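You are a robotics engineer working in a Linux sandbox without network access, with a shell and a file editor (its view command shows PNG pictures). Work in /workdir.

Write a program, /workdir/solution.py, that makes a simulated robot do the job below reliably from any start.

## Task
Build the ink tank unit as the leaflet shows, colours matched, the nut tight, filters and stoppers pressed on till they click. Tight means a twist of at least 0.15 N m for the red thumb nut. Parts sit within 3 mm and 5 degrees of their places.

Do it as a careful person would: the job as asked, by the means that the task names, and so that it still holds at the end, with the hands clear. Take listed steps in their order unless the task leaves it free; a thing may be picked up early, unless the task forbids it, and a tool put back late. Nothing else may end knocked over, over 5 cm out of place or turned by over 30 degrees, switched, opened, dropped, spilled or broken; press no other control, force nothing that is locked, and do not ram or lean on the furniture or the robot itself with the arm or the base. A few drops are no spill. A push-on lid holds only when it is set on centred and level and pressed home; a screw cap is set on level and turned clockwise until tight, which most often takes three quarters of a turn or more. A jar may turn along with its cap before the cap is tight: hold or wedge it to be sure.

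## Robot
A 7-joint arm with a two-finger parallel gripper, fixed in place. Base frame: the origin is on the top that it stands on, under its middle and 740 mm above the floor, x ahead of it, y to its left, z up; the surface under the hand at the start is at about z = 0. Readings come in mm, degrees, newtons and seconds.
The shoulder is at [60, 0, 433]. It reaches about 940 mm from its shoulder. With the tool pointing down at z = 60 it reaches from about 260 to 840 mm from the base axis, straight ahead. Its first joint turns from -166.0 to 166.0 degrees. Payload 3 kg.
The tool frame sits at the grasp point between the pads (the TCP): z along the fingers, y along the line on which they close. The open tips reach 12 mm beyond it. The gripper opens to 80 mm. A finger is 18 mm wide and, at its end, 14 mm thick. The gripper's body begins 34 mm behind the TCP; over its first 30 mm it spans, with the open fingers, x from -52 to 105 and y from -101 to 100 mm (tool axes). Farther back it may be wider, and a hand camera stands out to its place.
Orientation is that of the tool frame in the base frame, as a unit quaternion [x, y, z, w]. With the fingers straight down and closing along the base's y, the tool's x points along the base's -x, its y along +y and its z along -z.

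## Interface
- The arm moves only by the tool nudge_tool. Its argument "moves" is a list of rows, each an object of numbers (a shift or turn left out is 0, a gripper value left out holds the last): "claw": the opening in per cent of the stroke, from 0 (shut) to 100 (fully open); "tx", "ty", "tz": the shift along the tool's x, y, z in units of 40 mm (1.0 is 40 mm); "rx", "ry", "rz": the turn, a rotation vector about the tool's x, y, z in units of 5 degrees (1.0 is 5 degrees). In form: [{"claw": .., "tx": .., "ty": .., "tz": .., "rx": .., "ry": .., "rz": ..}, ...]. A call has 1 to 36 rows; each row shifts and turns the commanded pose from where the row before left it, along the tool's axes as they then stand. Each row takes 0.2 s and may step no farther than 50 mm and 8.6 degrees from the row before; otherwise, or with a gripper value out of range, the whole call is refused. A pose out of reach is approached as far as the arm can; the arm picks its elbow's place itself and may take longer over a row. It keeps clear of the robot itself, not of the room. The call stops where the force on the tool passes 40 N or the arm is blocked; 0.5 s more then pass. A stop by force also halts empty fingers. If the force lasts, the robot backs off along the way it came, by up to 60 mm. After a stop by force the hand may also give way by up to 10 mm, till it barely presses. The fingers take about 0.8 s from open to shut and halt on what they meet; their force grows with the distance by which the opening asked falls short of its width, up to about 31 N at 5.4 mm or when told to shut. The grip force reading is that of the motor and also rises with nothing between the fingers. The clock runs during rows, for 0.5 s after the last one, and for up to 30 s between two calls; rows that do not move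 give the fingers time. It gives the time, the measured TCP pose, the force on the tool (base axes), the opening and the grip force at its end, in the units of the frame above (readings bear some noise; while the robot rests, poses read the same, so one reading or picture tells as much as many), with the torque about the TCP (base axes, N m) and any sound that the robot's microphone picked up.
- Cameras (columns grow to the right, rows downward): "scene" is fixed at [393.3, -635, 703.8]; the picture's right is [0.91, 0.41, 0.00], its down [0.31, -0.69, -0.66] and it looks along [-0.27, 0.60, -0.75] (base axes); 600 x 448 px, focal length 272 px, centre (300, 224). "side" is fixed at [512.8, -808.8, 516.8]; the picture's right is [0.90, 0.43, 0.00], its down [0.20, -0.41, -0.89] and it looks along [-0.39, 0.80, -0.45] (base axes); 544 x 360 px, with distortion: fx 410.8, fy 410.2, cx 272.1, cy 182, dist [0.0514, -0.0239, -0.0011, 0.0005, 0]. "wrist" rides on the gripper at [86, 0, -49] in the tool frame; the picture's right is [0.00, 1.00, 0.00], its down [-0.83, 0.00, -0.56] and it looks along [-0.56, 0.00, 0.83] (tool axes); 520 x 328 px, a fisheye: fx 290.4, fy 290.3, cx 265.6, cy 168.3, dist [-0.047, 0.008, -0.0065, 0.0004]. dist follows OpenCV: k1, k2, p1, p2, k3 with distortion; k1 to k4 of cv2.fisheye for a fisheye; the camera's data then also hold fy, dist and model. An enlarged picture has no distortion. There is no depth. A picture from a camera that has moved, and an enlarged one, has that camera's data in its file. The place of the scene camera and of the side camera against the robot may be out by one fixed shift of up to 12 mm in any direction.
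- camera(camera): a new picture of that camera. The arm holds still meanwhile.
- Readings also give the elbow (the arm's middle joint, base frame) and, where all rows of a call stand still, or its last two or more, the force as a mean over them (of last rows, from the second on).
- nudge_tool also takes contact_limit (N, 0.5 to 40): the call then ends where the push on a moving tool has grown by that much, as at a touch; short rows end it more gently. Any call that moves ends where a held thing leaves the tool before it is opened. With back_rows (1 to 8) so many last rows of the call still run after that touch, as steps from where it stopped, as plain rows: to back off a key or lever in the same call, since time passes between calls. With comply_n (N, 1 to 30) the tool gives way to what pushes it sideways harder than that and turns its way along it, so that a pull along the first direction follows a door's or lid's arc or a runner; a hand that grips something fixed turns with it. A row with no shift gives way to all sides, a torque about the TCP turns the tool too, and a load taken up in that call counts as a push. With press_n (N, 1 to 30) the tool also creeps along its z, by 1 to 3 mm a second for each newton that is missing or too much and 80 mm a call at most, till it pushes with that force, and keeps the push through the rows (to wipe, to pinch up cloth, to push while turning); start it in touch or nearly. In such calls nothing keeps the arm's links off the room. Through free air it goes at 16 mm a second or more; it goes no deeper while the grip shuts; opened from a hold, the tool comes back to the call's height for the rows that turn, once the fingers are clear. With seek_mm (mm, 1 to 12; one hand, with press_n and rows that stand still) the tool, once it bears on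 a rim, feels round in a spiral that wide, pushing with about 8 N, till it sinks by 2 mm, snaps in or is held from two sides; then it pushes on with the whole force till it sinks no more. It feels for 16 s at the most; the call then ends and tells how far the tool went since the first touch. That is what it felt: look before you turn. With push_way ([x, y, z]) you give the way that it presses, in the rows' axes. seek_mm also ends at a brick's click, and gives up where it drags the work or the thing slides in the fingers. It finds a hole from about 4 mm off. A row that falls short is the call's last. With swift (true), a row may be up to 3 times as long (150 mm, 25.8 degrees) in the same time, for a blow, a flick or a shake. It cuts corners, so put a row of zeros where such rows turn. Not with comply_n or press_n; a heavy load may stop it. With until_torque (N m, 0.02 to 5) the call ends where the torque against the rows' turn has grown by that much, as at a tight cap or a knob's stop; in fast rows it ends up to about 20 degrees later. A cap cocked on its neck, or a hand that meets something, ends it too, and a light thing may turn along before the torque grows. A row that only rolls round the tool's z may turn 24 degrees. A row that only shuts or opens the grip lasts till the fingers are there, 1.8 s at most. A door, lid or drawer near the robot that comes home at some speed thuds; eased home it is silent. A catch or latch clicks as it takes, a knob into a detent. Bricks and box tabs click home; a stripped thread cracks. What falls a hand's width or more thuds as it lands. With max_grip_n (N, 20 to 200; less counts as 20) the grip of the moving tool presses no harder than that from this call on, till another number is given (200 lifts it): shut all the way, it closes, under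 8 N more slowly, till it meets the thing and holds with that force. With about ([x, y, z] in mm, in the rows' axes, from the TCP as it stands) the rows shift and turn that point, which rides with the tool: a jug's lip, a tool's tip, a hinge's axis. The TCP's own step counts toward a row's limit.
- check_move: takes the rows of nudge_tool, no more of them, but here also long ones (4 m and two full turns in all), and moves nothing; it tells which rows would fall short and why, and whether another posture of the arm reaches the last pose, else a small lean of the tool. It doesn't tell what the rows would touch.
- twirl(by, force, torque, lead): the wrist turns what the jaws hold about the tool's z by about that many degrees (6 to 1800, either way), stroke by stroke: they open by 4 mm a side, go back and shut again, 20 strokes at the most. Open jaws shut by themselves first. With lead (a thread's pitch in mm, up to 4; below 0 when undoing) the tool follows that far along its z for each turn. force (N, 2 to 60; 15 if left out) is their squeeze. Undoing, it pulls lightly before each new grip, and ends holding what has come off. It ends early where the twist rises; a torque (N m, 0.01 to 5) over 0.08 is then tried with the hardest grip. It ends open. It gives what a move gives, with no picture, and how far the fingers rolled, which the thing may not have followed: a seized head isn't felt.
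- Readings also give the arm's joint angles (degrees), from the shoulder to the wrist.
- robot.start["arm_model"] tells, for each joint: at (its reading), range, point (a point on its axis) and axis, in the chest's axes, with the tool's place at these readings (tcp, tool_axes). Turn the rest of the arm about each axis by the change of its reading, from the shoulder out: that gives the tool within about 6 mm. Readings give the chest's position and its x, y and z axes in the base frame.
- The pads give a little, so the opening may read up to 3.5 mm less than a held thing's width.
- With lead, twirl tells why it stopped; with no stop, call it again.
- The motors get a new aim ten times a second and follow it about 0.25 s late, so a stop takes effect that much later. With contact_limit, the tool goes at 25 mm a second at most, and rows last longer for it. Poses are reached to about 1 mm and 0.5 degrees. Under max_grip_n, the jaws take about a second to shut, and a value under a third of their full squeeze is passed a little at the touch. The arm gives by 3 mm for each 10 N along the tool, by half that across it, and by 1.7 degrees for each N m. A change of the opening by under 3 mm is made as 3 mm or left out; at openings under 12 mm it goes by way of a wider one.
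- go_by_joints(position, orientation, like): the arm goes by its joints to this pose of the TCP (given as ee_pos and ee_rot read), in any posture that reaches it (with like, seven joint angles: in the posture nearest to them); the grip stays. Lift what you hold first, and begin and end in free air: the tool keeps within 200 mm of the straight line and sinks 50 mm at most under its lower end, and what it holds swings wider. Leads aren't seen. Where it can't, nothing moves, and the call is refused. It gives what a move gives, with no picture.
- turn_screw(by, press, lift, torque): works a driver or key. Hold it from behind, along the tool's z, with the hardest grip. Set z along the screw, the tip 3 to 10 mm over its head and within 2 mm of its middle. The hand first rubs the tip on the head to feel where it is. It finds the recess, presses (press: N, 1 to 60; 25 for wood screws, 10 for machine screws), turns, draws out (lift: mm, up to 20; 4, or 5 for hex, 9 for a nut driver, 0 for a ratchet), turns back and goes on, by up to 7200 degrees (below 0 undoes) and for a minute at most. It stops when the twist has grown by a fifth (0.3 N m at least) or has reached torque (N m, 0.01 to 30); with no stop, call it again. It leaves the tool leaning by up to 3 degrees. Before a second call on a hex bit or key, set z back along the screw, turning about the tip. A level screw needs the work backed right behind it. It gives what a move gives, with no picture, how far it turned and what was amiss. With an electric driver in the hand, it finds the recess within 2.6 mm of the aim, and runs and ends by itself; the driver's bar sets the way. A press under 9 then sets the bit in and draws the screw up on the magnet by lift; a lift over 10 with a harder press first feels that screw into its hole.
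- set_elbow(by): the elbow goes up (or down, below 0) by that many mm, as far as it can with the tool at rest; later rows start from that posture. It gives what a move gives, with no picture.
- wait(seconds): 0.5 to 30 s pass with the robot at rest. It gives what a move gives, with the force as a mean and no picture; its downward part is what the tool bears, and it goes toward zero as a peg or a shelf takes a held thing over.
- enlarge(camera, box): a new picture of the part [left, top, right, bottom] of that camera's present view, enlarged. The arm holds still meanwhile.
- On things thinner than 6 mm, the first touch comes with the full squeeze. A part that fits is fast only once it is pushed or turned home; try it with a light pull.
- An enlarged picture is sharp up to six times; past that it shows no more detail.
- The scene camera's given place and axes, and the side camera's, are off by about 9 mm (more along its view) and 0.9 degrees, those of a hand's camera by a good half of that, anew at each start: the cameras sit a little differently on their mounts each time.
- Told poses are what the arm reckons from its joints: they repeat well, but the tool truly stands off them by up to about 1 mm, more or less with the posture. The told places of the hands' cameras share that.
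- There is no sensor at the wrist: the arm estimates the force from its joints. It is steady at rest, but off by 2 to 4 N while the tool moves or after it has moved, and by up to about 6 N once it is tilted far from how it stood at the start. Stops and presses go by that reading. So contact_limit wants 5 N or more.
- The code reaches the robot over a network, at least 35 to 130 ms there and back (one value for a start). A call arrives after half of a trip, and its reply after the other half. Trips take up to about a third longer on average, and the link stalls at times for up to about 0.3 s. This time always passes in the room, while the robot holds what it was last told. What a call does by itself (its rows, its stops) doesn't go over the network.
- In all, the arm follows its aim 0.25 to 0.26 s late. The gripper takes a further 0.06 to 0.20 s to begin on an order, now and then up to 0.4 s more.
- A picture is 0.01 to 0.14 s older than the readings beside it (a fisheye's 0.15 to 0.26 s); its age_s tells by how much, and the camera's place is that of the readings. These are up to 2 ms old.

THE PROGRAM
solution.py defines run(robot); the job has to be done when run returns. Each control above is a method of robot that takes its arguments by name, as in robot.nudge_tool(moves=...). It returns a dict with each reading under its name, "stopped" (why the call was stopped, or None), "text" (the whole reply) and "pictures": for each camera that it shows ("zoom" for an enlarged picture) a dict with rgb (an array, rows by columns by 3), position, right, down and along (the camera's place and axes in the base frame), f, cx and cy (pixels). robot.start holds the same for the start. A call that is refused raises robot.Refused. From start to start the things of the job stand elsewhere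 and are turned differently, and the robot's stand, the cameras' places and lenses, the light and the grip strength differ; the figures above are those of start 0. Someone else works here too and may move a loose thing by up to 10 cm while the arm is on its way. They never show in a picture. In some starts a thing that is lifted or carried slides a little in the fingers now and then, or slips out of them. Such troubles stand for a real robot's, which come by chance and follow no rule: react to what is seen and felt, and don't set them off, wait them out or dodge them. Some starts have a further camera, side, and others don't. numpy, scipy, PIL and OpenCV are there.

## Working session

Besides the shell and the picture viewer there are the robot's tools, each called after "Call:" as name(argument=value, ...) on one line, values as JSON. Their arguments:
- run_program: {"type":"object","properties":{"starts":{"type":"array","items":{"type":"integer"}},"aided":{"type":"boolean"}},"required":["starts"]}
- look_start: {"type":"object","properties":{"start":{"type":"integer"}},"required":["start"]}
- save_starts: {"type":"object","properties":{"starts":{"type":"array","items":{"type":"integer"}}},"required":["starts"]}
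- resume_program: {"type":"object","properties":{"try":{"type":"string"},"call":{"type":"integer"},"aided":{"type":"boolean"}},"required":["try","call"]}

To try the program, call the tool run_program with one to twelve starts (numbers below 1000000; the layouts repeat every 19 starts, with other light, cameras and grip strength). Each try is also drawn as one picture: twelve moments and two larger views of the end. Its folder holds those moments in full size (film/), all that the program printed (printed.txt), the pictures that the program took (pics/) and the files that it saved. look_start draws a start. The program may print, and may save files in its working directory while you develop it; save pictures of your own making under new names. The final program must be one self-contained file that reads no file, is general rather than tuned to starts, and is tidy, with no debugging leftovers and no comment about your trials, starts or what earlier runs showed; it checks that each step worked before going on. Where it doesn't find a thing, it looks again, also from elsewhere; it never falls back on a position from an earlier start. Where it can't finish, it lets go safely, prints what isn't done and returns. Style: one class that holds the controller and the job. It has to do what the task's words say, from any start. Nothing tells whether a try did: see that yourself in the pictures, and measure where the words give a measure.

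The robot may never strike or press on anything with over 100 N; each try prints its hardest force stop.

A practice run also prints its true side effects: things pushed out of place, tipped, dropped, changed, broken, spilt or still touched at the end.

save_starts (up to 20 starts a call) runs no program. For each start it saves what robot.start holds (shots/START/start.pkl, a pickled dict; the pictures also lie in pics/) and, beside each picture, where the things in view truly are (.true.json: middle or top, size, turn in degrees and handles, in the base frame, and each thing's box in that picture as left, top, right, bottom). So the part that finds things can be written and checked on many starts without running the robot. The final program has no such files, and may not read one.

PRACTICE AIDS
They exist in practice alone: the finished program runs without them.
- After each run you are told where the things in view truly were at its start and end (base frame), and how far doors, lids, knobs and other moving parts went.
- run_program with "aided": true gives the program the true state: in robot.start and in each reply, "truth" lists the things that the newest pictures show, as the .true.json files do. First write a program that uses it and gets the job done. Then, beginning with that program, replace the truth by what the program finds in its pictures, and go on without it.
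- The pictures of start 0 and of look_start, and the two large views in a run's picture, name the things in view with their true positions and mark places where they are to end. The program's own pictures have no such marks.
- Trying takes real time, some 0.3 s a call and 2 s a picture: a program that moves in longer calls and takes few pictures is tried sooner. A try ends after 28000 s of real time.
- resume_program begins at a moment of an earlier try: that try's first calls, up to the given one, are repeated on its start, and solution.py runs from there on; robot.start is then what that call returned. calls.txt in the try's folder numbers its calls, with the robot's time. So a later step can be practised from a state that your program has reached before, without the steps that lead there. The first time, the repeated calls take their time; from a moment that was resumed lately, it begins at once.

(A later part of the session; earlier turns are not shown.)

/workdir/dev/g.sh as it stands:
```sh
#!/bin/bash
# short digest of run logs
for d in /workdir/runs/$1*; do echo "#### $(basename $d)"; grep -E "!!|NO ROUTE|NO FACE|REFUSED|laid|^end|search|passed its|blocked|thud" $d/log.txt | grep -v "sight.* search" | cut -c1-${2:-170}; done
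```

```bash
cd /workdir && cat mk.sh && ls && ls dev && wc -l src/* && (dev/g.sh 072_start5013 | tail -80)
```

```text
#!/bin/bash
cd /workdir; cat src/[a-y]_*.py "$@" > solution.py; python3 -m py_compile solution.py
__pycache__
dev
mk.sh
pics
runs
shots
solution.py
src
start0
truth.py
base.py
c1.py
c2.py
cal.pkl
cal2.pkl
drop.py
e1.py
e2.py
e3.py
e4.py
e5.py
e6.py
e7.py
e8.py
e9.py
fit0.py
g.sh
k1.py
k2.py
l1.py
lay.py
log.py
m1.py
m2.py
m3.py
m4.py
m5.py
m6.py
m7.py
mc.py
mkx.py
mont.py
mv.py
off.py
only_big.py
p1.py
par.pkl
par2.pkl
press.py
rp.py
s10.py
solution_050.py
solution_068.py
solution_070.py
src_036
src_039
src_041
src_042
src_044
src_045
src_046
src_047
src_048
src_049
src_058
src_064
src_067
src_070
src_old
sub.py
things20.pkl
things21.pkl
things22.pkl
things23.pkl
things25.pkl
things26.pkl
things27.pkl
things28.pkl
things29.pkl
thingst0.pkl
thingst5.pkl
v0.py
v1.py
v2.py
v3.py
v4.py
v5.py
v6.py
v7.py
v8.py
why.py
wrap.py
x0.py
x1.py
x2.py
x3.py
x4.py
x5.py
x6.py
x7.py
   214 src/a_head.py
   252 src/b_shapes.py
   335 src/c_motion.py
    49 src/d_look.py
   292 src/e_sight.py
   183 src/f_find.py
   325 src/g_plan.py
   416 src/h_job.py
  2066 total
#### 072_start5013
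!! DROP cyan tank [279.2 274.3 161.5] in holder [-170.9    8.4  199. ]
   #108 nudge_tool {} [278.8 274.2 198.2] F [-0.6  1.3 -1.2] gap 58.1  heard: thud 'thud'
!! Trouble with the cyan tank: the held thing left the tool.
!! DROP magenta tank [398.2 284.2 168.2] in holder [-50.8  19.  200.9]
!! Trouble with the magenta tank: the held thing left the tool.
  laid
!! Trouble with the magenta tank: the magenta tank is no longer where it was.
!! Trouble with the black tank: the black tank is no longer where it was.
!! Trouble with the black tank: the black tank is no longer where it was.
!! Trouble with the magenta tank: the magenta tank is no longer where it was.
!! Trouble with the magenta tank: the magenta tank is no longer where it was.
!! DROP black tank [444.8 295.  279.7] in holder [-12.9  22.  310.7]
   #330 nudge_tool {} [436.8 287.5 309.7] F [ 1.6  2.  -1.8] gap 59.0  heard: thud 'thud'
!! Trouble with the black tank: the held thing left the tool.
!! Trouble with the black tank: the black tank is no longer where it was.
!! Trouble with the black tank: something was in the way of the fingers at the black tank.
!! Trouble with the magenta tank: the magenta tank is no longer where it was.
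!! Trouble with the black tank: something was in the way of the fingers at the black tank.
!! SKIP black tank
!! SKIP black filter
!! SKIP black stopper
!! Trouble with the black tank: something was in the way of the fingers at the black tank.
!! DROP clamp bar [157.6 342.6 191.2] in holder [-293.6   75.4  195.2]
   #517 nudge_tool {} [157.6 342.4 195.8] F [ 0.1  1.  -2. ] gap 21.8  heard: thud 'thud'
!! Trouble with the clamp bar: the held thing left the tool.
!! DRAG (np.float64(6.180639287825425), array([-19.3,   5.4,   0. ]), [0.67, -0.19, -0.72])
  laid
!! The ink tank unit is built.
end t 1119 cpu 412 calls 604
```

```bash
cd /workdir && (dev/g.sh 072_start5017 | tail -80)
```

```text
#### 072_start5017
!! DROP yellow tank [248.8 195.2 124.1] in holder [-250.   -21.3  160.9]
!! Trouble with the yellow tank: the held thing left the tool.
!! DROP black tank [501.1 296.7 166.8] in holder [  1.3  80.8 199.4]
   #213 nudge_tool {} [501.4 296.6 198.9] F [ 1.6  1.3 -0.5] gap 58.2  heard: thud 'thud'
!! Trouble with the black tank: the held thing left the tool.
!! DROP clamp bar [191.4 237.7 103.2] in holder [-308.    19.8  110.2]
!! Trouble with the clamp bar: the held thing left the tool.
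!! DRAG None
  laid
!! DRAG (np.float64(4.774012426226725), array([  9.9, -17.4,   0. ]), [0.39, -0.68, -0.62])
!! DRAG (np.float64(4.8526899502607), array([  9.9, -17.4,   0. ]), [0.39, -0.68, -0.62])
!! DRAG (np.float64(4.804896864676303), array([  9.9, -17.4,   0. ]), [0.39, -0.68, -0.62])
!! DRAG (np.float64(4.798695009779806), array([  9.9, -17.4,   0. ]), [0.39, -0.68, -0.62])
!! DRAG (np.float64(4.794348569920335), array([  9.9, -17.4,   0. ]), [0.39, -0.68, -0.62])
!! DRAG (np.float64(4.748879483809377), array([  9.9, -17.4,   0. ]), [0.39, -0.68, -0.62])
!! DRAG (np.float64(4.751915800237619), array([  9.9, -17.4,   0. ]), [0.39, -0.68, -0.62])
!! DRAG (np.float64(4.686723395122747), array([ 10. , -17.3,   0. ]), [0.39, -0.68, -0.62])
!! DRAG (np.float64(4.682320330714969), array([ 10. , -17.3,   0. ]), [0.39, -0.68, -0.62])
!! DRAG (np.float64(4.678607459331339), array([ 10. , -17.3,   0. ]), [0.39, -0.68, -0.62])
!! DRAG (np.float64(4.6640386704155725), array([ 10. , -17.3,   0. ]), [0.39, -0.68, -0.62])
!! Not done: clamp bar.
end t 858 cpu 226 calls 450
```

```bash
cd /workdir && cp solution.py dev/solution_072_stress.py && ./mk.sh && awk 'length>120' solution.py | wc -l && cat src/a_head.py src/g_plan.py
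```

```text
0
"""Builds the ink tank unit: tanks, clamp bar, thumb nut, air filters, stoppers.

Lengths are in mm, angles in degrees, poses are 4 x 4 matrices in the base frame.
"""
from contextlib import suppress
from functools import lru_cache
from itertools import chain, compress, islice, product
from types import SimpleNamespace

import cv2
import numpy as np
from scipy.spatial import ConvexHull
from scipy.spatial.transform import Rotation

COLOURS = ("cyan", "magenta", "yellow", "black")
HUES = {"magenta": -4.0, "red": 38.0, "wood": 66.0, "lit wood": 66.0, "yellow": 85.0, "cyan": 217.0}

# The unit, in the holder's frame: x along the row of bays, y to the back, z up from the table.
BAY_X = dict(zip(COLOURS, (-77.8, -32.0, 32.0, 77.8)))
BAY_HALF, BAY_WALL, BAY_FLOOR, BAY_RIM = (20.5, 25.6), (2.5, 2.9), 10.0, 33.5
POST_TOP, STUD_TOP, THREAD_PITCH = 80.5, 105.0, 1.0
TANK_HALF, TANK_HEIGHT, TANK_ROUND, PORT_HEIGHT = (20.0, 25.0), 75.0, 2.0, 8.0
PORT_Y = {"stopper": -16.0, "filter": 16.0}
BAR_HALF, BAR_HOLE = (100.0, 6.5, 5.0), 3.7
LEAFLET_WIDTH, LEAFLET_RUN, LEAFLET_TOP, LEAFLET_DEPTH = 420.0, 135.0, 265.0, 193.0
TABLE, CUPBOARD = 0.3, 760.0

# The trays: the tanks' tray has two rests for the bar, the fittings' rack has rings and pegs (radius, top, y).
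TRAY_HALF, TRAY_RIM, TRAY_FLOOR, RIM_TOP, WOOD_TOP = (144.8, 154.8), 4.6, 6.3, 10.3, 14.3
BAR_RESTS, REST_HALF = ((-20.0, 40.0), (-20.0, -80.0)), (18.0, 5.0)
RACK_ROWS, RACK_X = ((10.0, WOOD_TOP, -100.0), (2.5, 12.3, -35.0)), (-90.0, -30.0, 30.0, 90.0)

# Turned parts, from their lower end up: radius, foot, top, chamfer at the foot and at the top.
TURNED = {
    "stopper": ((4.7, 0.0, 6.5, 1.2, 0.0), (8.0, 6.5, 19.5, 0.3, 1.5)),
    "filter": ((6.2, 0.0, 9.0, 0.5, 0.0), (8.5, 9.0, 19.0, 1.0, 1.0), (2.8, 19.0, 25.0, 0.0, 0.3)),
    "nut": ((12.3, 0.0, 15.0, 0.6, 0.6),),
}
MIDDLE = {"stopper": 11.0, "filter": 13.0, "nut": 7.5, "tank": 37.5, "holder": 15.0,
          "bar": 0.0, "leaflet": 0.0, "fingers": 0.0, "tray": 10.0, "rack": 10.0}

# For the search in pictures: its steps for each kind of thing, and the points that it goes by if not the middle.
GRAIN = {"stopper": 2.0, "filter": 2.0, "nut": 2.5, "bar": 3.0, "holder": 3.0, "tank": 4.0,
         "leaflet": 10.0, "fingers": 1.5, "tray": 3.0, "rack": 3.0}
YAW_STEP = {"bar": 3, "leaflet": 3, "holder": 4, "tank": 15}
ANCHOR = {"holder": (BAY_X["magenta"], -36.0, 9.8), "leaflet": (0.0, 0.0, 0.0)}

# For a close look at each kind of thing: the camera's distance and the picture's span.
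CLOSE_UP = {"stopper": (210, 90), "filter": (210, 90), "nut": (210, 90), "tank": (250, 170), "bar": (270, 270),
            "holder": (300, 290)}
# The share of an outline that must show for a thing to count as seen.
SEEN = 0.5
# How a thing may rest: as it was laid out, also fallen over, or leaning steeply on something.
LAID_OUT, FALLEN, LEANING = range(3)

# For each kind of part: the heights along it at which the pads may take it, how far above its seat
# it first meets the unit, and the height above its seat from which it is sighted in.
GRIP_AT = {"stopper": (13, 15, 17, 19), "filter": (14, 16, 18, 20), "nut": (11.3,), "tank": (66, 71), "bar": (1,)}
ENTRY = {"stopper": 6.5, "filter": 8.0, "nut": 10.0, "tank": 23.5, "bar": 20.0}
HOVER = {"stopper": 35.0, "filter": 35.0, "nut": 40.0, "tank": 100.0, "bar": 55.0}

# Where the whole unit is taken to slide it: the bays' cross walls, else the stud or the nut (width, heights).
WALL_X, STUD_HANDLE, NUT_HANDLE = (54.9, 99.5), (6.0, (97, 105, 109)), (26.0, (106, 109))
# How far a tray may be slid from its place to make room for the hand.
TRAY_PLAY = 38.0

# Pushes in newtons, and the nut's twist in newton metres.
TOUCH, SLIDE, DRAG, TIGHT = 7.0, 25.0, 5.0, 0.25
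PRESS = {"stopper": 28.0, "filter": 28.0, "nut": 6.0, "tank": 12.0, "bar": 10.0}

# How many goes a part gets (one that ends in a slip counts a fifth), and how many may fail in a row.
MOST_TRIES, MOST_TROUBLES = 12, 25

# The hand, in the tool's frame.
PAD_Z, PAD_HALF, FINGER_TIP, CAMERA_SLANT = 3.3, (8.7, 8.0), 11.8, 34.0
PITCHES = (-26, -14, 0, 14, 28, 38, 44, 48, 52)
SLACK, RELEASE, APPROACH, SIGHT_GAP = 8.0, 4.0, 40.0, 40.0


def pose(shift=(0, 0, 0), turn=(0, 0, 0)):
    """A pose from a shift and a rotation vector."""
    matrix = np.eye(4)
    matrix[:3, :3] = Rotation.from_rotvec(turn, degrees=True).as_matrix()
    matrix[:3, 3] = shift
    return matrix


def turn_of(matrix):
    """The rotation vector of a pose or of a stack of poses."""
    return Rotation.from_matrix(matrix[..., :3, :3]).as_rotvec(degrees=True)


def carry(matrix, points):
    """Points given in a pose's frame, in the frame that the pose is given in."""
    return np.asarray(points, float) @ matrix[:3, :3].T + matrix[:3, 3]


def unit(vector):
    vector = np.asarray(vector, float)
    return vector / (np.linalg.norm(vector, axis=-1, keepdims=True) + 1e-12)


def heading(vector):
    return np.degrees(np.arctan2(vector[1], vector[0]))


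def raised(matrix, by):
    return pose((0, 0, by)) @ matrix


def backed(tool, by):
    return tool @ pose((0, 0, -by))


def lean_of(grip):
    """How far from straight down the tool points when the part that it holds stands upright."""
    return np.degrees(np.arccos(np.clip(-grip[2, 2], -1, 1)))


def swung(matrix, start, end, about):
    """The pose turned about a point by the least turn that takes one direction to another."""
    axis = np.cross(start, end)
    angle = np.degrees(np.arctan2(np.linalg.norm(axis), np.dot(start, end)))
    return pose(about, angle * unit(axis)) @ pose(-np.asarray(about)) @ matrix


def spun(matrix, step):
    """The pose turned about its own z by all multiples of the step."""
    return np.array([matrix @ pose(turn=(0, 0, angle)) for angle in range(0, 360, step)])


def hand_pose(place, yaw, pitch=0.0, roll=0.0):
    """The tool pointing down, its camera trailing the heading yaw; pitch raises the camera, roll tips it aside."""
    return pose(place, (0, 0, yaw)) @ pose(turn=(roll, 0, 0)) @ pose(turn=(0, 180 + pitch, 0))


def last_of(clear):
    """The number of the last step before the first one that isn't clear."""
    return np.argmin(np.append(clear, False)) - 1


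def on_tray(frame, point, margin=0.0):
    return np.all(np.abs(carry(np.linalg.inv(frame), point)[:2]) < np.add(TRAY_HALF, margin))


def turns(axis, angles):
    """Rotation matrices about one axis, for an array of angles."""
    skew, angles = np.cross(np.eye(3), axis), np.radians(angles)[..., None, None]
    return np.eye(3) + np.sin(angles) * skew + (1 - np.cos(angles)) * (skew @ skew)


def turned(matrices, vectors):
    return (matrices @ np.asarray(vectors)[..., None])[..., 0]


def angle_about(axis, start, end):
    """The turn about the axis that takes start towards end."""
    return np.degrees(np.arctan2(np.cross(start, end) @ axis, np.sum(start * end, -1) - (start @ axis) * (end @ axis)))


def two_angles(outer, inner, start, end, branch):
    """The turns about two square axes that take start to end (nan: none); branch is 1 or -1."""
    a, b = (end @ outer)[..., None], (start @ inner)[..., None]
    left = np.sum(start * start, -1, keepdims=True) - a * a - b * b
    c = branch * np.sqrt(np.where(left < -0.01, np.nan, np.abs(left)))
    between = a * outer + b * inner + c * np.cross(outer, inner)
    return angle_about(outer, between, end), angle_about(inner, start, between)


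def box(low, high, frame=None, pad=0.0):
    """A box as its middle's pose and its half sizes."""
    low, high = np.array(low, float), np.array(high, float)
    middle = pose((low + high) / 2)
    return (middle if frame is None else frame @ middle), np.abs(high - low) / 2 + pad


def drum(radius, foot, top, frame, pad=0.0, sides=8):
    """Boxes that together make a prism round a cylinder."""
    x, y = (radius + pad) * np.array((1, np.tan(np.pi / sides)))
    return [box((-x, -y, foot - pad), (x, y, top + pad), frame @ pose(turn=(0, 0, 360 * side / sides)))
            for side in range(sides // 2)]


def corners(boxes):
    signs = np.array([(x, y, z) for x in (-1, 1) for y in (-1, 1) for z in (-1, 1)])
    return np.vstack([carry(frame, signs * half) for frame, half in boxes])


def box_gaps(frames, halves, others, most=40.0):
    """Least gap, up to `most`, between each of N sets of moving boxes and the other boxes."""
    gaps = np.full(len(frames), most)
    if not others or not len(frames):
        return gaps
    if len(frames) > 32:
        return np.concatenate([box_gaps(part, halves, others, most) for part in np.array_split(frames, 2)])
    fixed, sizes = np.array([b[0] for b in others]), np.array([b[1] for b in others])
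    spans = np.einsum("naij,aj->nai", np.abs(frames[..., :3, :3]), halves) + most
    extents = np.einsum("bij,bj->bi", np.abs(fixed[:, :3, :3]), sizes)
    middles = frames[..., :3, 3]
    near = np.all((fixed[:, :3, 3] - extents < (middles + spans).max(axis=(0, 1)))
                  & (fixed[:, :3, 3] + extents > (middles - spans).min(axis=(0, 1))), axis=1)
    fixed, sizes, extents = fixed[near], sizes[near], extents[near]
    offset = middles[:, :, None] - fixed[:, :3, 3]
    n, a, b = np.nonzero(np.all(np.abs(offset) < spans[:, :, None] + extents, axis=3))
    offset = np.einsum("pji,pj->pi", fixed[b, :3, :3], offset[n, a, b])
    own = np.einsum("pji,pjk->pki", fixed[b, :3, :3], frames[n, a, :3, :3])
    square = np.broadcast_to(np.eye(3), own.shape)
    crossed = np.cross(square[:, :, None], own[:, None]).reshape(-1, 9, 3)
    axes = unit(np.concatenate([square, own, crossed], axis=1))
    apart = (np.abs(axes @ offset[..., None]) - np.abs(axes) @ sizes[b][..., None]
             - np.abs(axes @ own.transpose(0, 2, 1)) @ halves[a][..., None])[..., 0]
    apart[np.linalg.norm(axes, axis=2) < 0.5] = -np.inf
    np.minimum.at(gaps, n, apart.max(axis=1, initial=-np.inf))
    return gaps

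    # ------------------------------------------------------------------ planning

    def ways_down(self, tools, boxes, opening, rise, closed=None, load=(), spare=0.0, back=raised):
        """For tool poses that are come at from `rise` above or behind: the joints there and a cost (inf: barred)."""
        joints, costs = np.zeros((len(tools), 7)), np.full(len(tools), np.inf)
        gaps = np.where(self.clearance(tools, self.floors(), opening, closed, most=1.0) > 0, 8.0, 0.0)
        for lift in [height for height in (0, 4, 10, 20, 40, 70) if height < rise] + [rise]:
            free = gaps > 0
            gaps[free] = np.minimum(gaps[free], self.clearance(
                back(tools[free], lift), boxes, opening, None if lift else closed, load, most=8.0) - spare)
        free = np.flatnonzero(gaps > 0)
        if len(free):
            joints[free], costs[free] = self.postures(tools[free], boxes, back(tools[free], rise))
            costs[free] += 6 / (gaps[free] + 1)
        return joints, costs

    def holds(self, kind, frame):
        """How the pads may close on a thing.

        Each hold has the direction, the thing's width that way, good places for the pads' middle,
        points of which they must cover one, and a cost.
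        """
        if kind == "holder":
            width, heights = NUT_HANDLE if self.things["thumb nut"].begun else STUD_HANDLE
            walls = [(side * x, y, BAY_RIM + 1.5) for x in WALL_X for y in (6, 13) for side in (1, -1)]
            return [(frame[:3, 0], 3.5, walls, np.subtract(walls, (0, 0, 3)), 0)] + [
                (turn[:3, 1], width, on_axis(heights), on_axis((97, 103)), 4) for turn in spun(frame, 15)[:12]]
        if kind in ("tray", "rack"):
            shares = np.linspace(-0.8, 0.8, 9)
            rims = [np.array([np.insert([share, 1], axis, side) for side in (-1, 1) for share in shares])
                    * (*np.subtract(TRAY_HALF, TRAY_RIM / 2), RIM_TOP + 1) for axis in (0, 1)]
            return [(frame[:3, axis], TRAY_RIM, rim, rim, 0) for axis, rim in enumerate(rims)]
        along = on_axis(GRIP_AT[kind])
        if kind == "tank":
            core = list(product((-12, 0, 12), (-17, -8, 0, 8, 17), range(11, 72, 5)))
            return [(frame[:3, axis], 2 * TANK_HALF[axis], along, core, 0) for axis in (1, 0)]
        if kind == "bar":
            return [(frame[:3, axis], 2 * BAR_HALF[axis], along, list(product((-9, 0, 9), (-2, 2), (-2, 2))), 0)
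                    for axis in (1, 2)]
        (radius, foot, top, _, _), length = max(TURNED[kind]), TURNED[kind][-1][2]
        widest, ends = on_axis(np.linspace(foot + 1.5, top - 1.5, 6)), ring(min(TURNED[kind])[0] - 1.2, length / 2)
        if abs(frame[2, 2]) > 0.8:
            return [(turn[:3, 1], 2 * radius, along, widest, 0) for turn in spun(frame, 15)[:12]]
        return [(frame[:3, 1], 2 * radius, along, widest, 0),
                (frame[:3, 2], length, [(0, y, length / 2) for y in (0, -4, 4)], ends, 3)]

    def grasps(self, kind, frame, awkward=0):
        """Ways to take a part at a pose: the tool's pose, the part's pose in the shut hand, widths and a cost.

        The pads may meet it askew or rolled; as they shut they square it up, unless it is a turned part that lies.
        Awkward grasps go farther in that, and the most awkward ones take it anywhere, even with the pads' edges.
        """
        floor, rolls = self.floor_at(frame[:3, 3]), (0, -10, 10, -20, 20)
        lying = bool(kind in TURNED and abs(frame[2, 2]) <= 0.8)
        if awkward:
            skews = list(product(range(-44, 45, 11) if lying else (0, -10, 10), rolls))
        else:
            skews = [(0, roll) for roll in rolls[:5 if kind == "bar" else 3 if lying else 1]]
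            skews += [(-18, 0), (18, 0)] * lying
        found = []
        for normal, width, places, spots, penalty in self.holds(kind, frame):
            if abs(normal[2]) > 0.4:
                continue
            places = carry(frame, places)
            if awkward > 1:
                start, step = (carry(frame, (0, 0, 45)), 10) if kind == "tank" else (places[0], 4)
                places = [start + step * (way * unit(np.cross(normal, (0, 0, 1))) + (0, 0, up))
                          for way in (0, -1, 1, -2, 2, -3, 3) for up in range(3 + (kind == "tank"))]
            for side, pitch, (skew, roll) in product((90, -90), PITCHES, skews):
                hand = hand_pose((0, 0, 0), heading(normal) + side + skew, pitch, roll)
                span = width + 0.2 * (abs(skew) + abs(roll) * (kind not in TURNED))
                lowest = carry(hand, corners(self.hand_boxes(span + SLACK)[-6:]))[:, 2].min()
                closing = normal if lying else hand[:3, 1] * np.sign(hand[:3, 1] @ normal)
                square = swung(np.eye(4), normal, closing, (0, 0, 0))
                for rank, place in enumerate(places):
                    tool = hand.copy()
                    tool[:3, 3], square[:3, 3] = place - PAD_Z * hand[:3, 2], place - square[:3, :3] @ place
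                    rise = max(0.0, floor + 1.0 - lowest - tool[2, 3])
                    tool[2, 3] += rise
                    grip = np.linalg.solve(tool, square @ frame)
< truncated lines 297-312 >
...n[:, 2] < FINGER_TIP + 1.5), 1]
        centring = pose((0, (between.min() + between.max()) / 2, 0))
        grasp.tool, grasp.grip = grasp.tool @ centring, np.linalg.solve(centring, grasp.grip)
        grasp.span = np.ceil(np.ptp(between))
        grasp.opening = grasp.span + 3
        return grasp

    def takes(self, thing, grasps):
        """Those of the grasps that the arm can make, cheapest first."""
        boxes, own = self.obstacles(thing), self.solids(thing.kind, thing.pose)
        if thing is self.holder:
            del own[1]  # the bays, which the fingers may enter
        for opening, width in {(grasp.opening, grasp.width) for grasp in grasps}:
            alike = [grasp for grasp in grasps if (grasp.opening, grasp.width) == (opening, width)]
            tools = np.array([grasp.tool for grasp in alike])
            joints, costs = self.ways_down(tools, boxes, opening, APPROACH, closed=width)
            barred = costs == np.inf
            joints[barred], costs[barred] = self.ways_down(tools[barred], boxes, opening, APPROACH, closed=width,
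                                                           back=backed)
            costs[self.clearance(tools, own, opening, most=2.0) < 0.8] = np.inf
            for grasp, above, cost, slanting in zip(alike, joints, costs, barred):
                repeats = sum(np.abs(grasp.tool[:3, :3] - tool[:3, :3]).max() < 0.2 for tool in thing.failed)
                grasp.joints, grasp.cost = above, grasp.cost + cost + 5 * repeats + 3 * slanting
                grasp.start = (backed if slanting else raised)(grasp.tool, APPROACH) if cost < np.inf else None
        return self.distinct(thing, [grasp for grasp in grasps if grasp.cost < np.inf])

    @staticmethod
    def distinct(thing, grasps):
        """The grasps, cheapest first, and only one of those that hold the part alike."""
        found = {}
        for grasp in sorted(grasps, key=lambda grasp: grasp.cost):
            key = grasp.grip[:3, 2 * (thing.kind in TURNED):] * (20, 20, 20, 1)[2 * (thing.kind in TURNED):]
            found.setdefault(tuple(np.round(key).astype(int).ravel()), grasp)
        return list(found.values())

    def seat(self, thing):
        """The pose that a part has in the finished unit."""
        top = BAY_FLOOR + TANK_HEIGHT
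        if thing.kind in PORT_Y:
            sunk = TANK_HEIGHT + PORT_HEIGHT - ENTRY[thing.kind]
            return self.things[f"{thing.colour} tank"].pose @ pose((0, PORT_Y[thing.kind], sunk))
        return self.holder.pose @ pose({"tank": (BAY_X.get(thing.colour, 0), 0, BAY_FLOOR),
                                        "bar": (0, 0, top + BAR_HALF[2]),
                                        "nut": (0, 0, top + 2 * BAR_HALF[2])}[thing.kind])

    @staticmethod
    def fit_grip(kind, grip):
        """Whether a part that lies so in the hand can be set in. A bar tilted up to the camera hides the unit."""
        if kind == "bar":
            return abs(grip[1, 1]) > 0.99 and lean_of(grip) < 25 and grip[0, 2] > -0.11
        if kind == "tank":
            return abs(grip[1, 1]) > 0.99 and lean_of(grip) < 47
        return abs(grip[1, 2]) < 0.1 and lean_of(grip) < (3 if kind == "nut" else 55)

    def twirl_costs(self, joints):
        """Costs of postures for turning the nut, which rolls the fifth and the last joint forward."""
        return np.abs(joints[:, 6] - self.limits[6].mean() + 70) / 20 + np.maximum(joints[:, 4] - 60, 0) / 5

    def setting(self, thing, grip, width, spare=0.4):
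        """The cheapest way to set a part, held so, into the unit: its turn on its seat, the joints above and a cost."""
        spins = spun(np.eye(4), {"tank": 360, "bar": 180, "nut": 20}.get(thing.kind, 10))
        joints, costs = self.ways_down(self.seat(thing) @ spins @ np.linalg.inv(grip), self.obstacles(thing),
                                       width + RELEASE, HOVER[thing.kind], closed=width - 2, spare=spare)
        if thing.kind == "nut":
            costs += self.twirl_costs(joints)
        return SimpleNamespace(spin=spins[costs.argmin()], joints=joints[costs.argmin()], cost=costs.min())

    def direct_take(self, thing):
        """The best grasp with which the part can go straight into the unit, or None."""
        best, least, floor = None, np.inf, np.inf
        grasps = [grasp for grasp in self.grasps(thing.kind, thing.pose) if self.fit_grip(thing.kind, grasp.grip)]
        for take in self.takes(thing, grasps)[:40]:
            if take.cost + min(floor, 8) - 2 < least:
                cost = self.setting(thing, take.grip, take.width).cost
                floor = min(floor, cost)
                if take.cost + cost < least:
                    best, least = take, take.cost + cost
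        return best

    def free_spots(self, thing):
        """Clear places on the table or in a tray, between the things that were found there."""
        radius = {"bar": 105, "tank": 42}.get(thing.kind, 32)
        grid = carry(self.holder.pose, list(product(range(-520, 521, 40), range(-280, 281, 40), [0])))
        spots = grid[[cv2.pointPolygonTest(self.known_ground, (x, y), True) > 25 for x, y, _ in grid]]
        frames = np.array([[pose(spot + (0, 0, 61))] for spot in spots])
        boxes = self.obstacles(thing) + self.solids("holder", self.holder.home)
        gaps = box_gaps(frames, np.array([(radius, radius, 60.0)]), boxes, most=50.0)
        chosen = []
        for index in np.argsort(np.linalg.norm(spots - self.middle(thing), axis=1) / 20 - gaps):
            apart = all(np.linalg.norm(spots[index] - spot) > 70 for spot in chosen)
            if apart and gaps[index] > -70 * (thing.kind == "bar"):
                chosen.append(spots[index])
        if not chosen:
            raise RuntimeError(f"I find no clear place for the {thing.name}")
        return chosen[:12]

    def resting_poses(self, thing):
        """Sets of poses on clear places for a part, the best set first: upright, lying if it rolls, and as it lay.

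        Each pose has a cost, which is low where the part can be taken so as to set it in, or else to stand it up.
        """
        spots, boxes, up = self.free_spots(thing), self.obstacles(thing), np.abs(thing.pose[2, :3]).argmax()
        flat = swung(thing.pose, thing.pose[:3, up] * thing.pose[2, up], (0, 0, 1), (0, 0, 0))
        for attitude in [np.eye(4)] + [pose(turn=(0, 90, 0))] * (thing.kind in TURNED) + [flat]:
            frame = pose(-self.middle(thing, attitude)) @ attitude
            frame = raised(frame, -corners(self.solids(thing.kind, frame))[:, 2].min())
            goals = np.array([turn @ frame for spot in spots
                              for turn in spun(pose((*spot[:2], self.floor_at(spot))), 20)])
            grasps = [grasp for grasp in self.grasps(thing.kind, goals[0]) if lean_of(grasp.grip) < 55]
            grasps = [grasp for grasp in self.distinct(thing, grasps)
                      if self.clearance(grasp.tool, self.floors(), grasp.opening, most=1.0)[0] > 0]
            fit = [grasp for grasp in grasps if self.fit_grip(thing.kind, grasp.grip)]
            good = (grasp for grasp in fit[:20] if self.setting(thing, grasp.grip, grasp.width).cost < np.inf)
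            costs = np.full(len(goals), 30.0)
            for grasp in list(islice(good, 3)) or (fit + grasps)[:1]:
                tools = goals @ np.linalg.inv(goals[0]) @ grasp.tool
                costs = np.minimum(costs, self.ways_down(tools, boxes, grasp.opening, APPROACH)[1])
            yield goals, costs + np.linalg.norm(goals[:, :2, 3] - self.middle(thing)[:2], axis=1) / 150

    def laying(self, thing, grip, width, goals, costs):
        """The cheapest way to put a part, held so, down at one of the goals: the tool's pose, the joints above, a cost.

        Where the hand needs the room, the part is let go a little tilted, or just off the floor if it is to lie.
        """
        if thing.kind in TURNED:
            grip = grip @ pose(turn=(0, 0, heading(grip[2])))
        load, boxes, lying = self.solids(thing.kind, grip, 3.0), self.obstacles(thing), bool(abs(goals[0][2, 2]) < 0.9)
        fingers = [(frame, half + 0.5) for frame, half in self.hand_boxes(width + SLACK)[-6:]]
        outermost = corners(self.solids(thing.kind, grip) + fingers * lying).T
        floors = goals[:, 2, 3] + (goals[:, 2, :3] @ corners(self.solids(thing.kind, np.eye(4))).T).min(axis=1)
        tilts = (6, 9, 12, 15) + (22, 30) * lying
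        for limit, tilt in product((25, np.inf), [0] + [way * tilt for tilt in tilts for way in (1, -1)]):
            tools = goals @ np.linalg.inv(grip) @ pose(turn=(0, tilt, 0))
            tools[:, 2, 3] = floors - (tools[:, 2, :3] @ outermost).min(axis=1)
            some = np.flatnonzero((tools[:, 2, 2] < -0.55) & (costs < limit))
            joints, extra = self.ways_down(tools[some], boxes, width + SLACK, APPROACH, load=load)
            extra += costs[some] + abs(tilt) / 2
            if extra.min(initial=np.inf) < np.inf:
                best = extra.argmin()
                return SimpleNamespace(tool=tools[some[best]], joints=joints[best], cost=extra[best])
        return None

    def roundabout_take(self, thing, awkward):
        """A grasp with which the part can be put down again so that it is better to take, or None."""
        takes, best, least = {}, None, np.inf
        for take in self.takes(thing, self.grasps(thing.kind, thing.pose, awkward)):
            takes.setdefault(tuple(np.round(20 * take.grip[:3, 2]).astype(int)), take)
        for goals, costs in self.resting_poses(thing) if takes else []:
            for take in takes.values():
                laying = take.cost + 6 < least and self.laying(thing, take.grip, take.width, goals, costs)
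                if laying and take.cost + laying.cost < least:
                    best, least = take, take.cost + laying.cost
            if best:
                break
        return best

    def cargo(self, carrier):
        """The parts that lie on a tray or sit in the unit."""
        return self.riders(carrier) + [part for part in self.things.values() if carrier.colour == "wood"
                                       and part.kind in ENTRY and on_tray(carrier.pose, self.middle(part))]

    def ease(self, thing, awkward=2):
        """A measure of how many ways there are to take a part, and how good they are."""
        return sum(take.cost ** -2 for take in self.takes(thing, self.grasps(thing.kind, thing.pose, awkward)))

    def dragging(self, bar):
        """The best way to drag the bar, under the edge of the shut fingers, towards where it can be taken, or None.

        A toppled bar is dragged crosswise from near its leading edge, which tips it back.
        """
        start, boxes, tipping, plans = bar.pose, self.obstacles(bar), toppled(bar, bar.pose), []
        crosswise = spun(pose(turn=(0, 0, heading(start[:3, 0]) + 90)), 180 if tipping else 30)
        hands = np.array([turn @ hand_pose((0, 0, 0), 0, pitch) @ pose((np.sign(pitch) * PAD_HALF[0], 0, -FINGER_TIP))
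                          for turn in crosswise for pitch in PITCHES if abs(pitch) > 20 * tipping])
        for way in crosswise[:, :3, 0]:
            steps, promise = np.array([pose(far * way) for far in range(0, 121, 5)]), 0.0
            last = last_of(self.clear_steps(bar, steps, 2.0))
            for index in [] if tipping else range(last, 1, -6):
                bar.pose = steps[index] @ start
                promise = max(promise, self.ease(bar, 0) / index)
            bar.pose, shift = start, steps[4 if tipping else min(last, 10)]
            if promise or tipping and last > 1:
                tools = pose(start[:3, 3] + (0, 0, BAR_HALF[2 - tipping]) + 2 * tipping * way) @ hands
                joints, costs = self.ways_down(tools, boxes, 0, APPROACH)
                costs += self.ways_down(shift @ tools, boxes, 0, APPROACH)[1] - 3 * np.log(promise or 1)
                plans += [SimpleNamespace(tool=tools[index], joints=joints[index], shift=shift, cost=costs[index])
                          for index in np.flatnonzero(costs < np.inf)]
        return min(plans, key=lambda plan: plan.cost, default=None)

    def tray_shifts(self, thing):
        """Small shifts of a tray that would give the hand more room at a part on it or beside it, the best first."""
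        found, start, least = [], thing.pose, 2 * self.ease(thing)
        for tray, turn in product(self.trays, spun(np.eye(4), 30)):
            before, cargo = tray.pose, self.cargo(tray)
            way = tray.home[:3, 3] + TRAY_PLAY * turn[:3, 0] - before[:3, 3]
            steps = np.array([pose(share * way) for share in np.linspace(0, 1, 21)])
            shift = steps[last_of(self.clear_steps(tray, steps))]
            if on_tray(before, self.middle(thing), 40) and np.linalg.norm(shift[:3, 3]) > 15:
                tray.pose, thing.pose = shift @ before, shift @ start if any(part is thing for part in cargo) else start
                found.append((self.ease(thing), tray, shift[:3, 3]))
                tray.pose, thing.pose = before, start
        return [option[1:] for option in sorted(found, key=lambda option: -option[0]) if option[0] > least]

    def clear_steps(self, thing, steps, graze=4.0):
        """After which of some moves, the first of them none, a thing is clear of those round it, but for a graze."""
        frames, halves = (np.array(column) for column in zip(*self.solids(thing.kind, thing.pose)[:4]))
        gaps = box_gaps(steps[:, None] @ frames, halves, self.obstacles(thing, *self.cargo(thing)))
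        return gaps > min(gaps[0], 0) - graze

    def way_up(self):
        """Tool poses that take the hand and its load up from where they are, round anything that overhangs them."""
        boxes, load, plans = self.obstacles(), self.load(), []
        least = min(self.clearance(self.tool, boxes, self.gap, load=load)[0] - 0.5, 2.0)
        for lift, far, angle in [(16, 0, 0)] + list(product((16, 2), (15, 25, 50, 75, 110), range(0, 360, 30))):
            aside = pose(turn=(0, 0, angle))[:3, 0] * far + (0, 0, 16)
            shifts = np.vstack([np.linspace((0, 0, lift), aside, 8), np.linspace(aside, aside + (0, 0, 110), 12)])
            tools = np.array([pose(shift) for shift in shifts]) @ self.tool
            gap = self.clearance(tools, boxes, self.gap, load=load).min()
            if any(gap <= plan[0] for plan in plans):
                continue
            stations = [pose(shift) @ self.tool
                        for shift in [(0, 0, lift), aside] * (far > 0) + [aside + (0, 0, APPROACH - 16)]]
            rows = [row for start, end in zip([self.tool] + stations, stations)
                    for row in self.rows(end, 10.0, start=start)]
            if "fall short" not in self.robot.check_move(moves=rows)["text"]:
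                plans.append((gap, stations))
                if gap > least:
                    break
        return plans[-1][1] if plans else []
```

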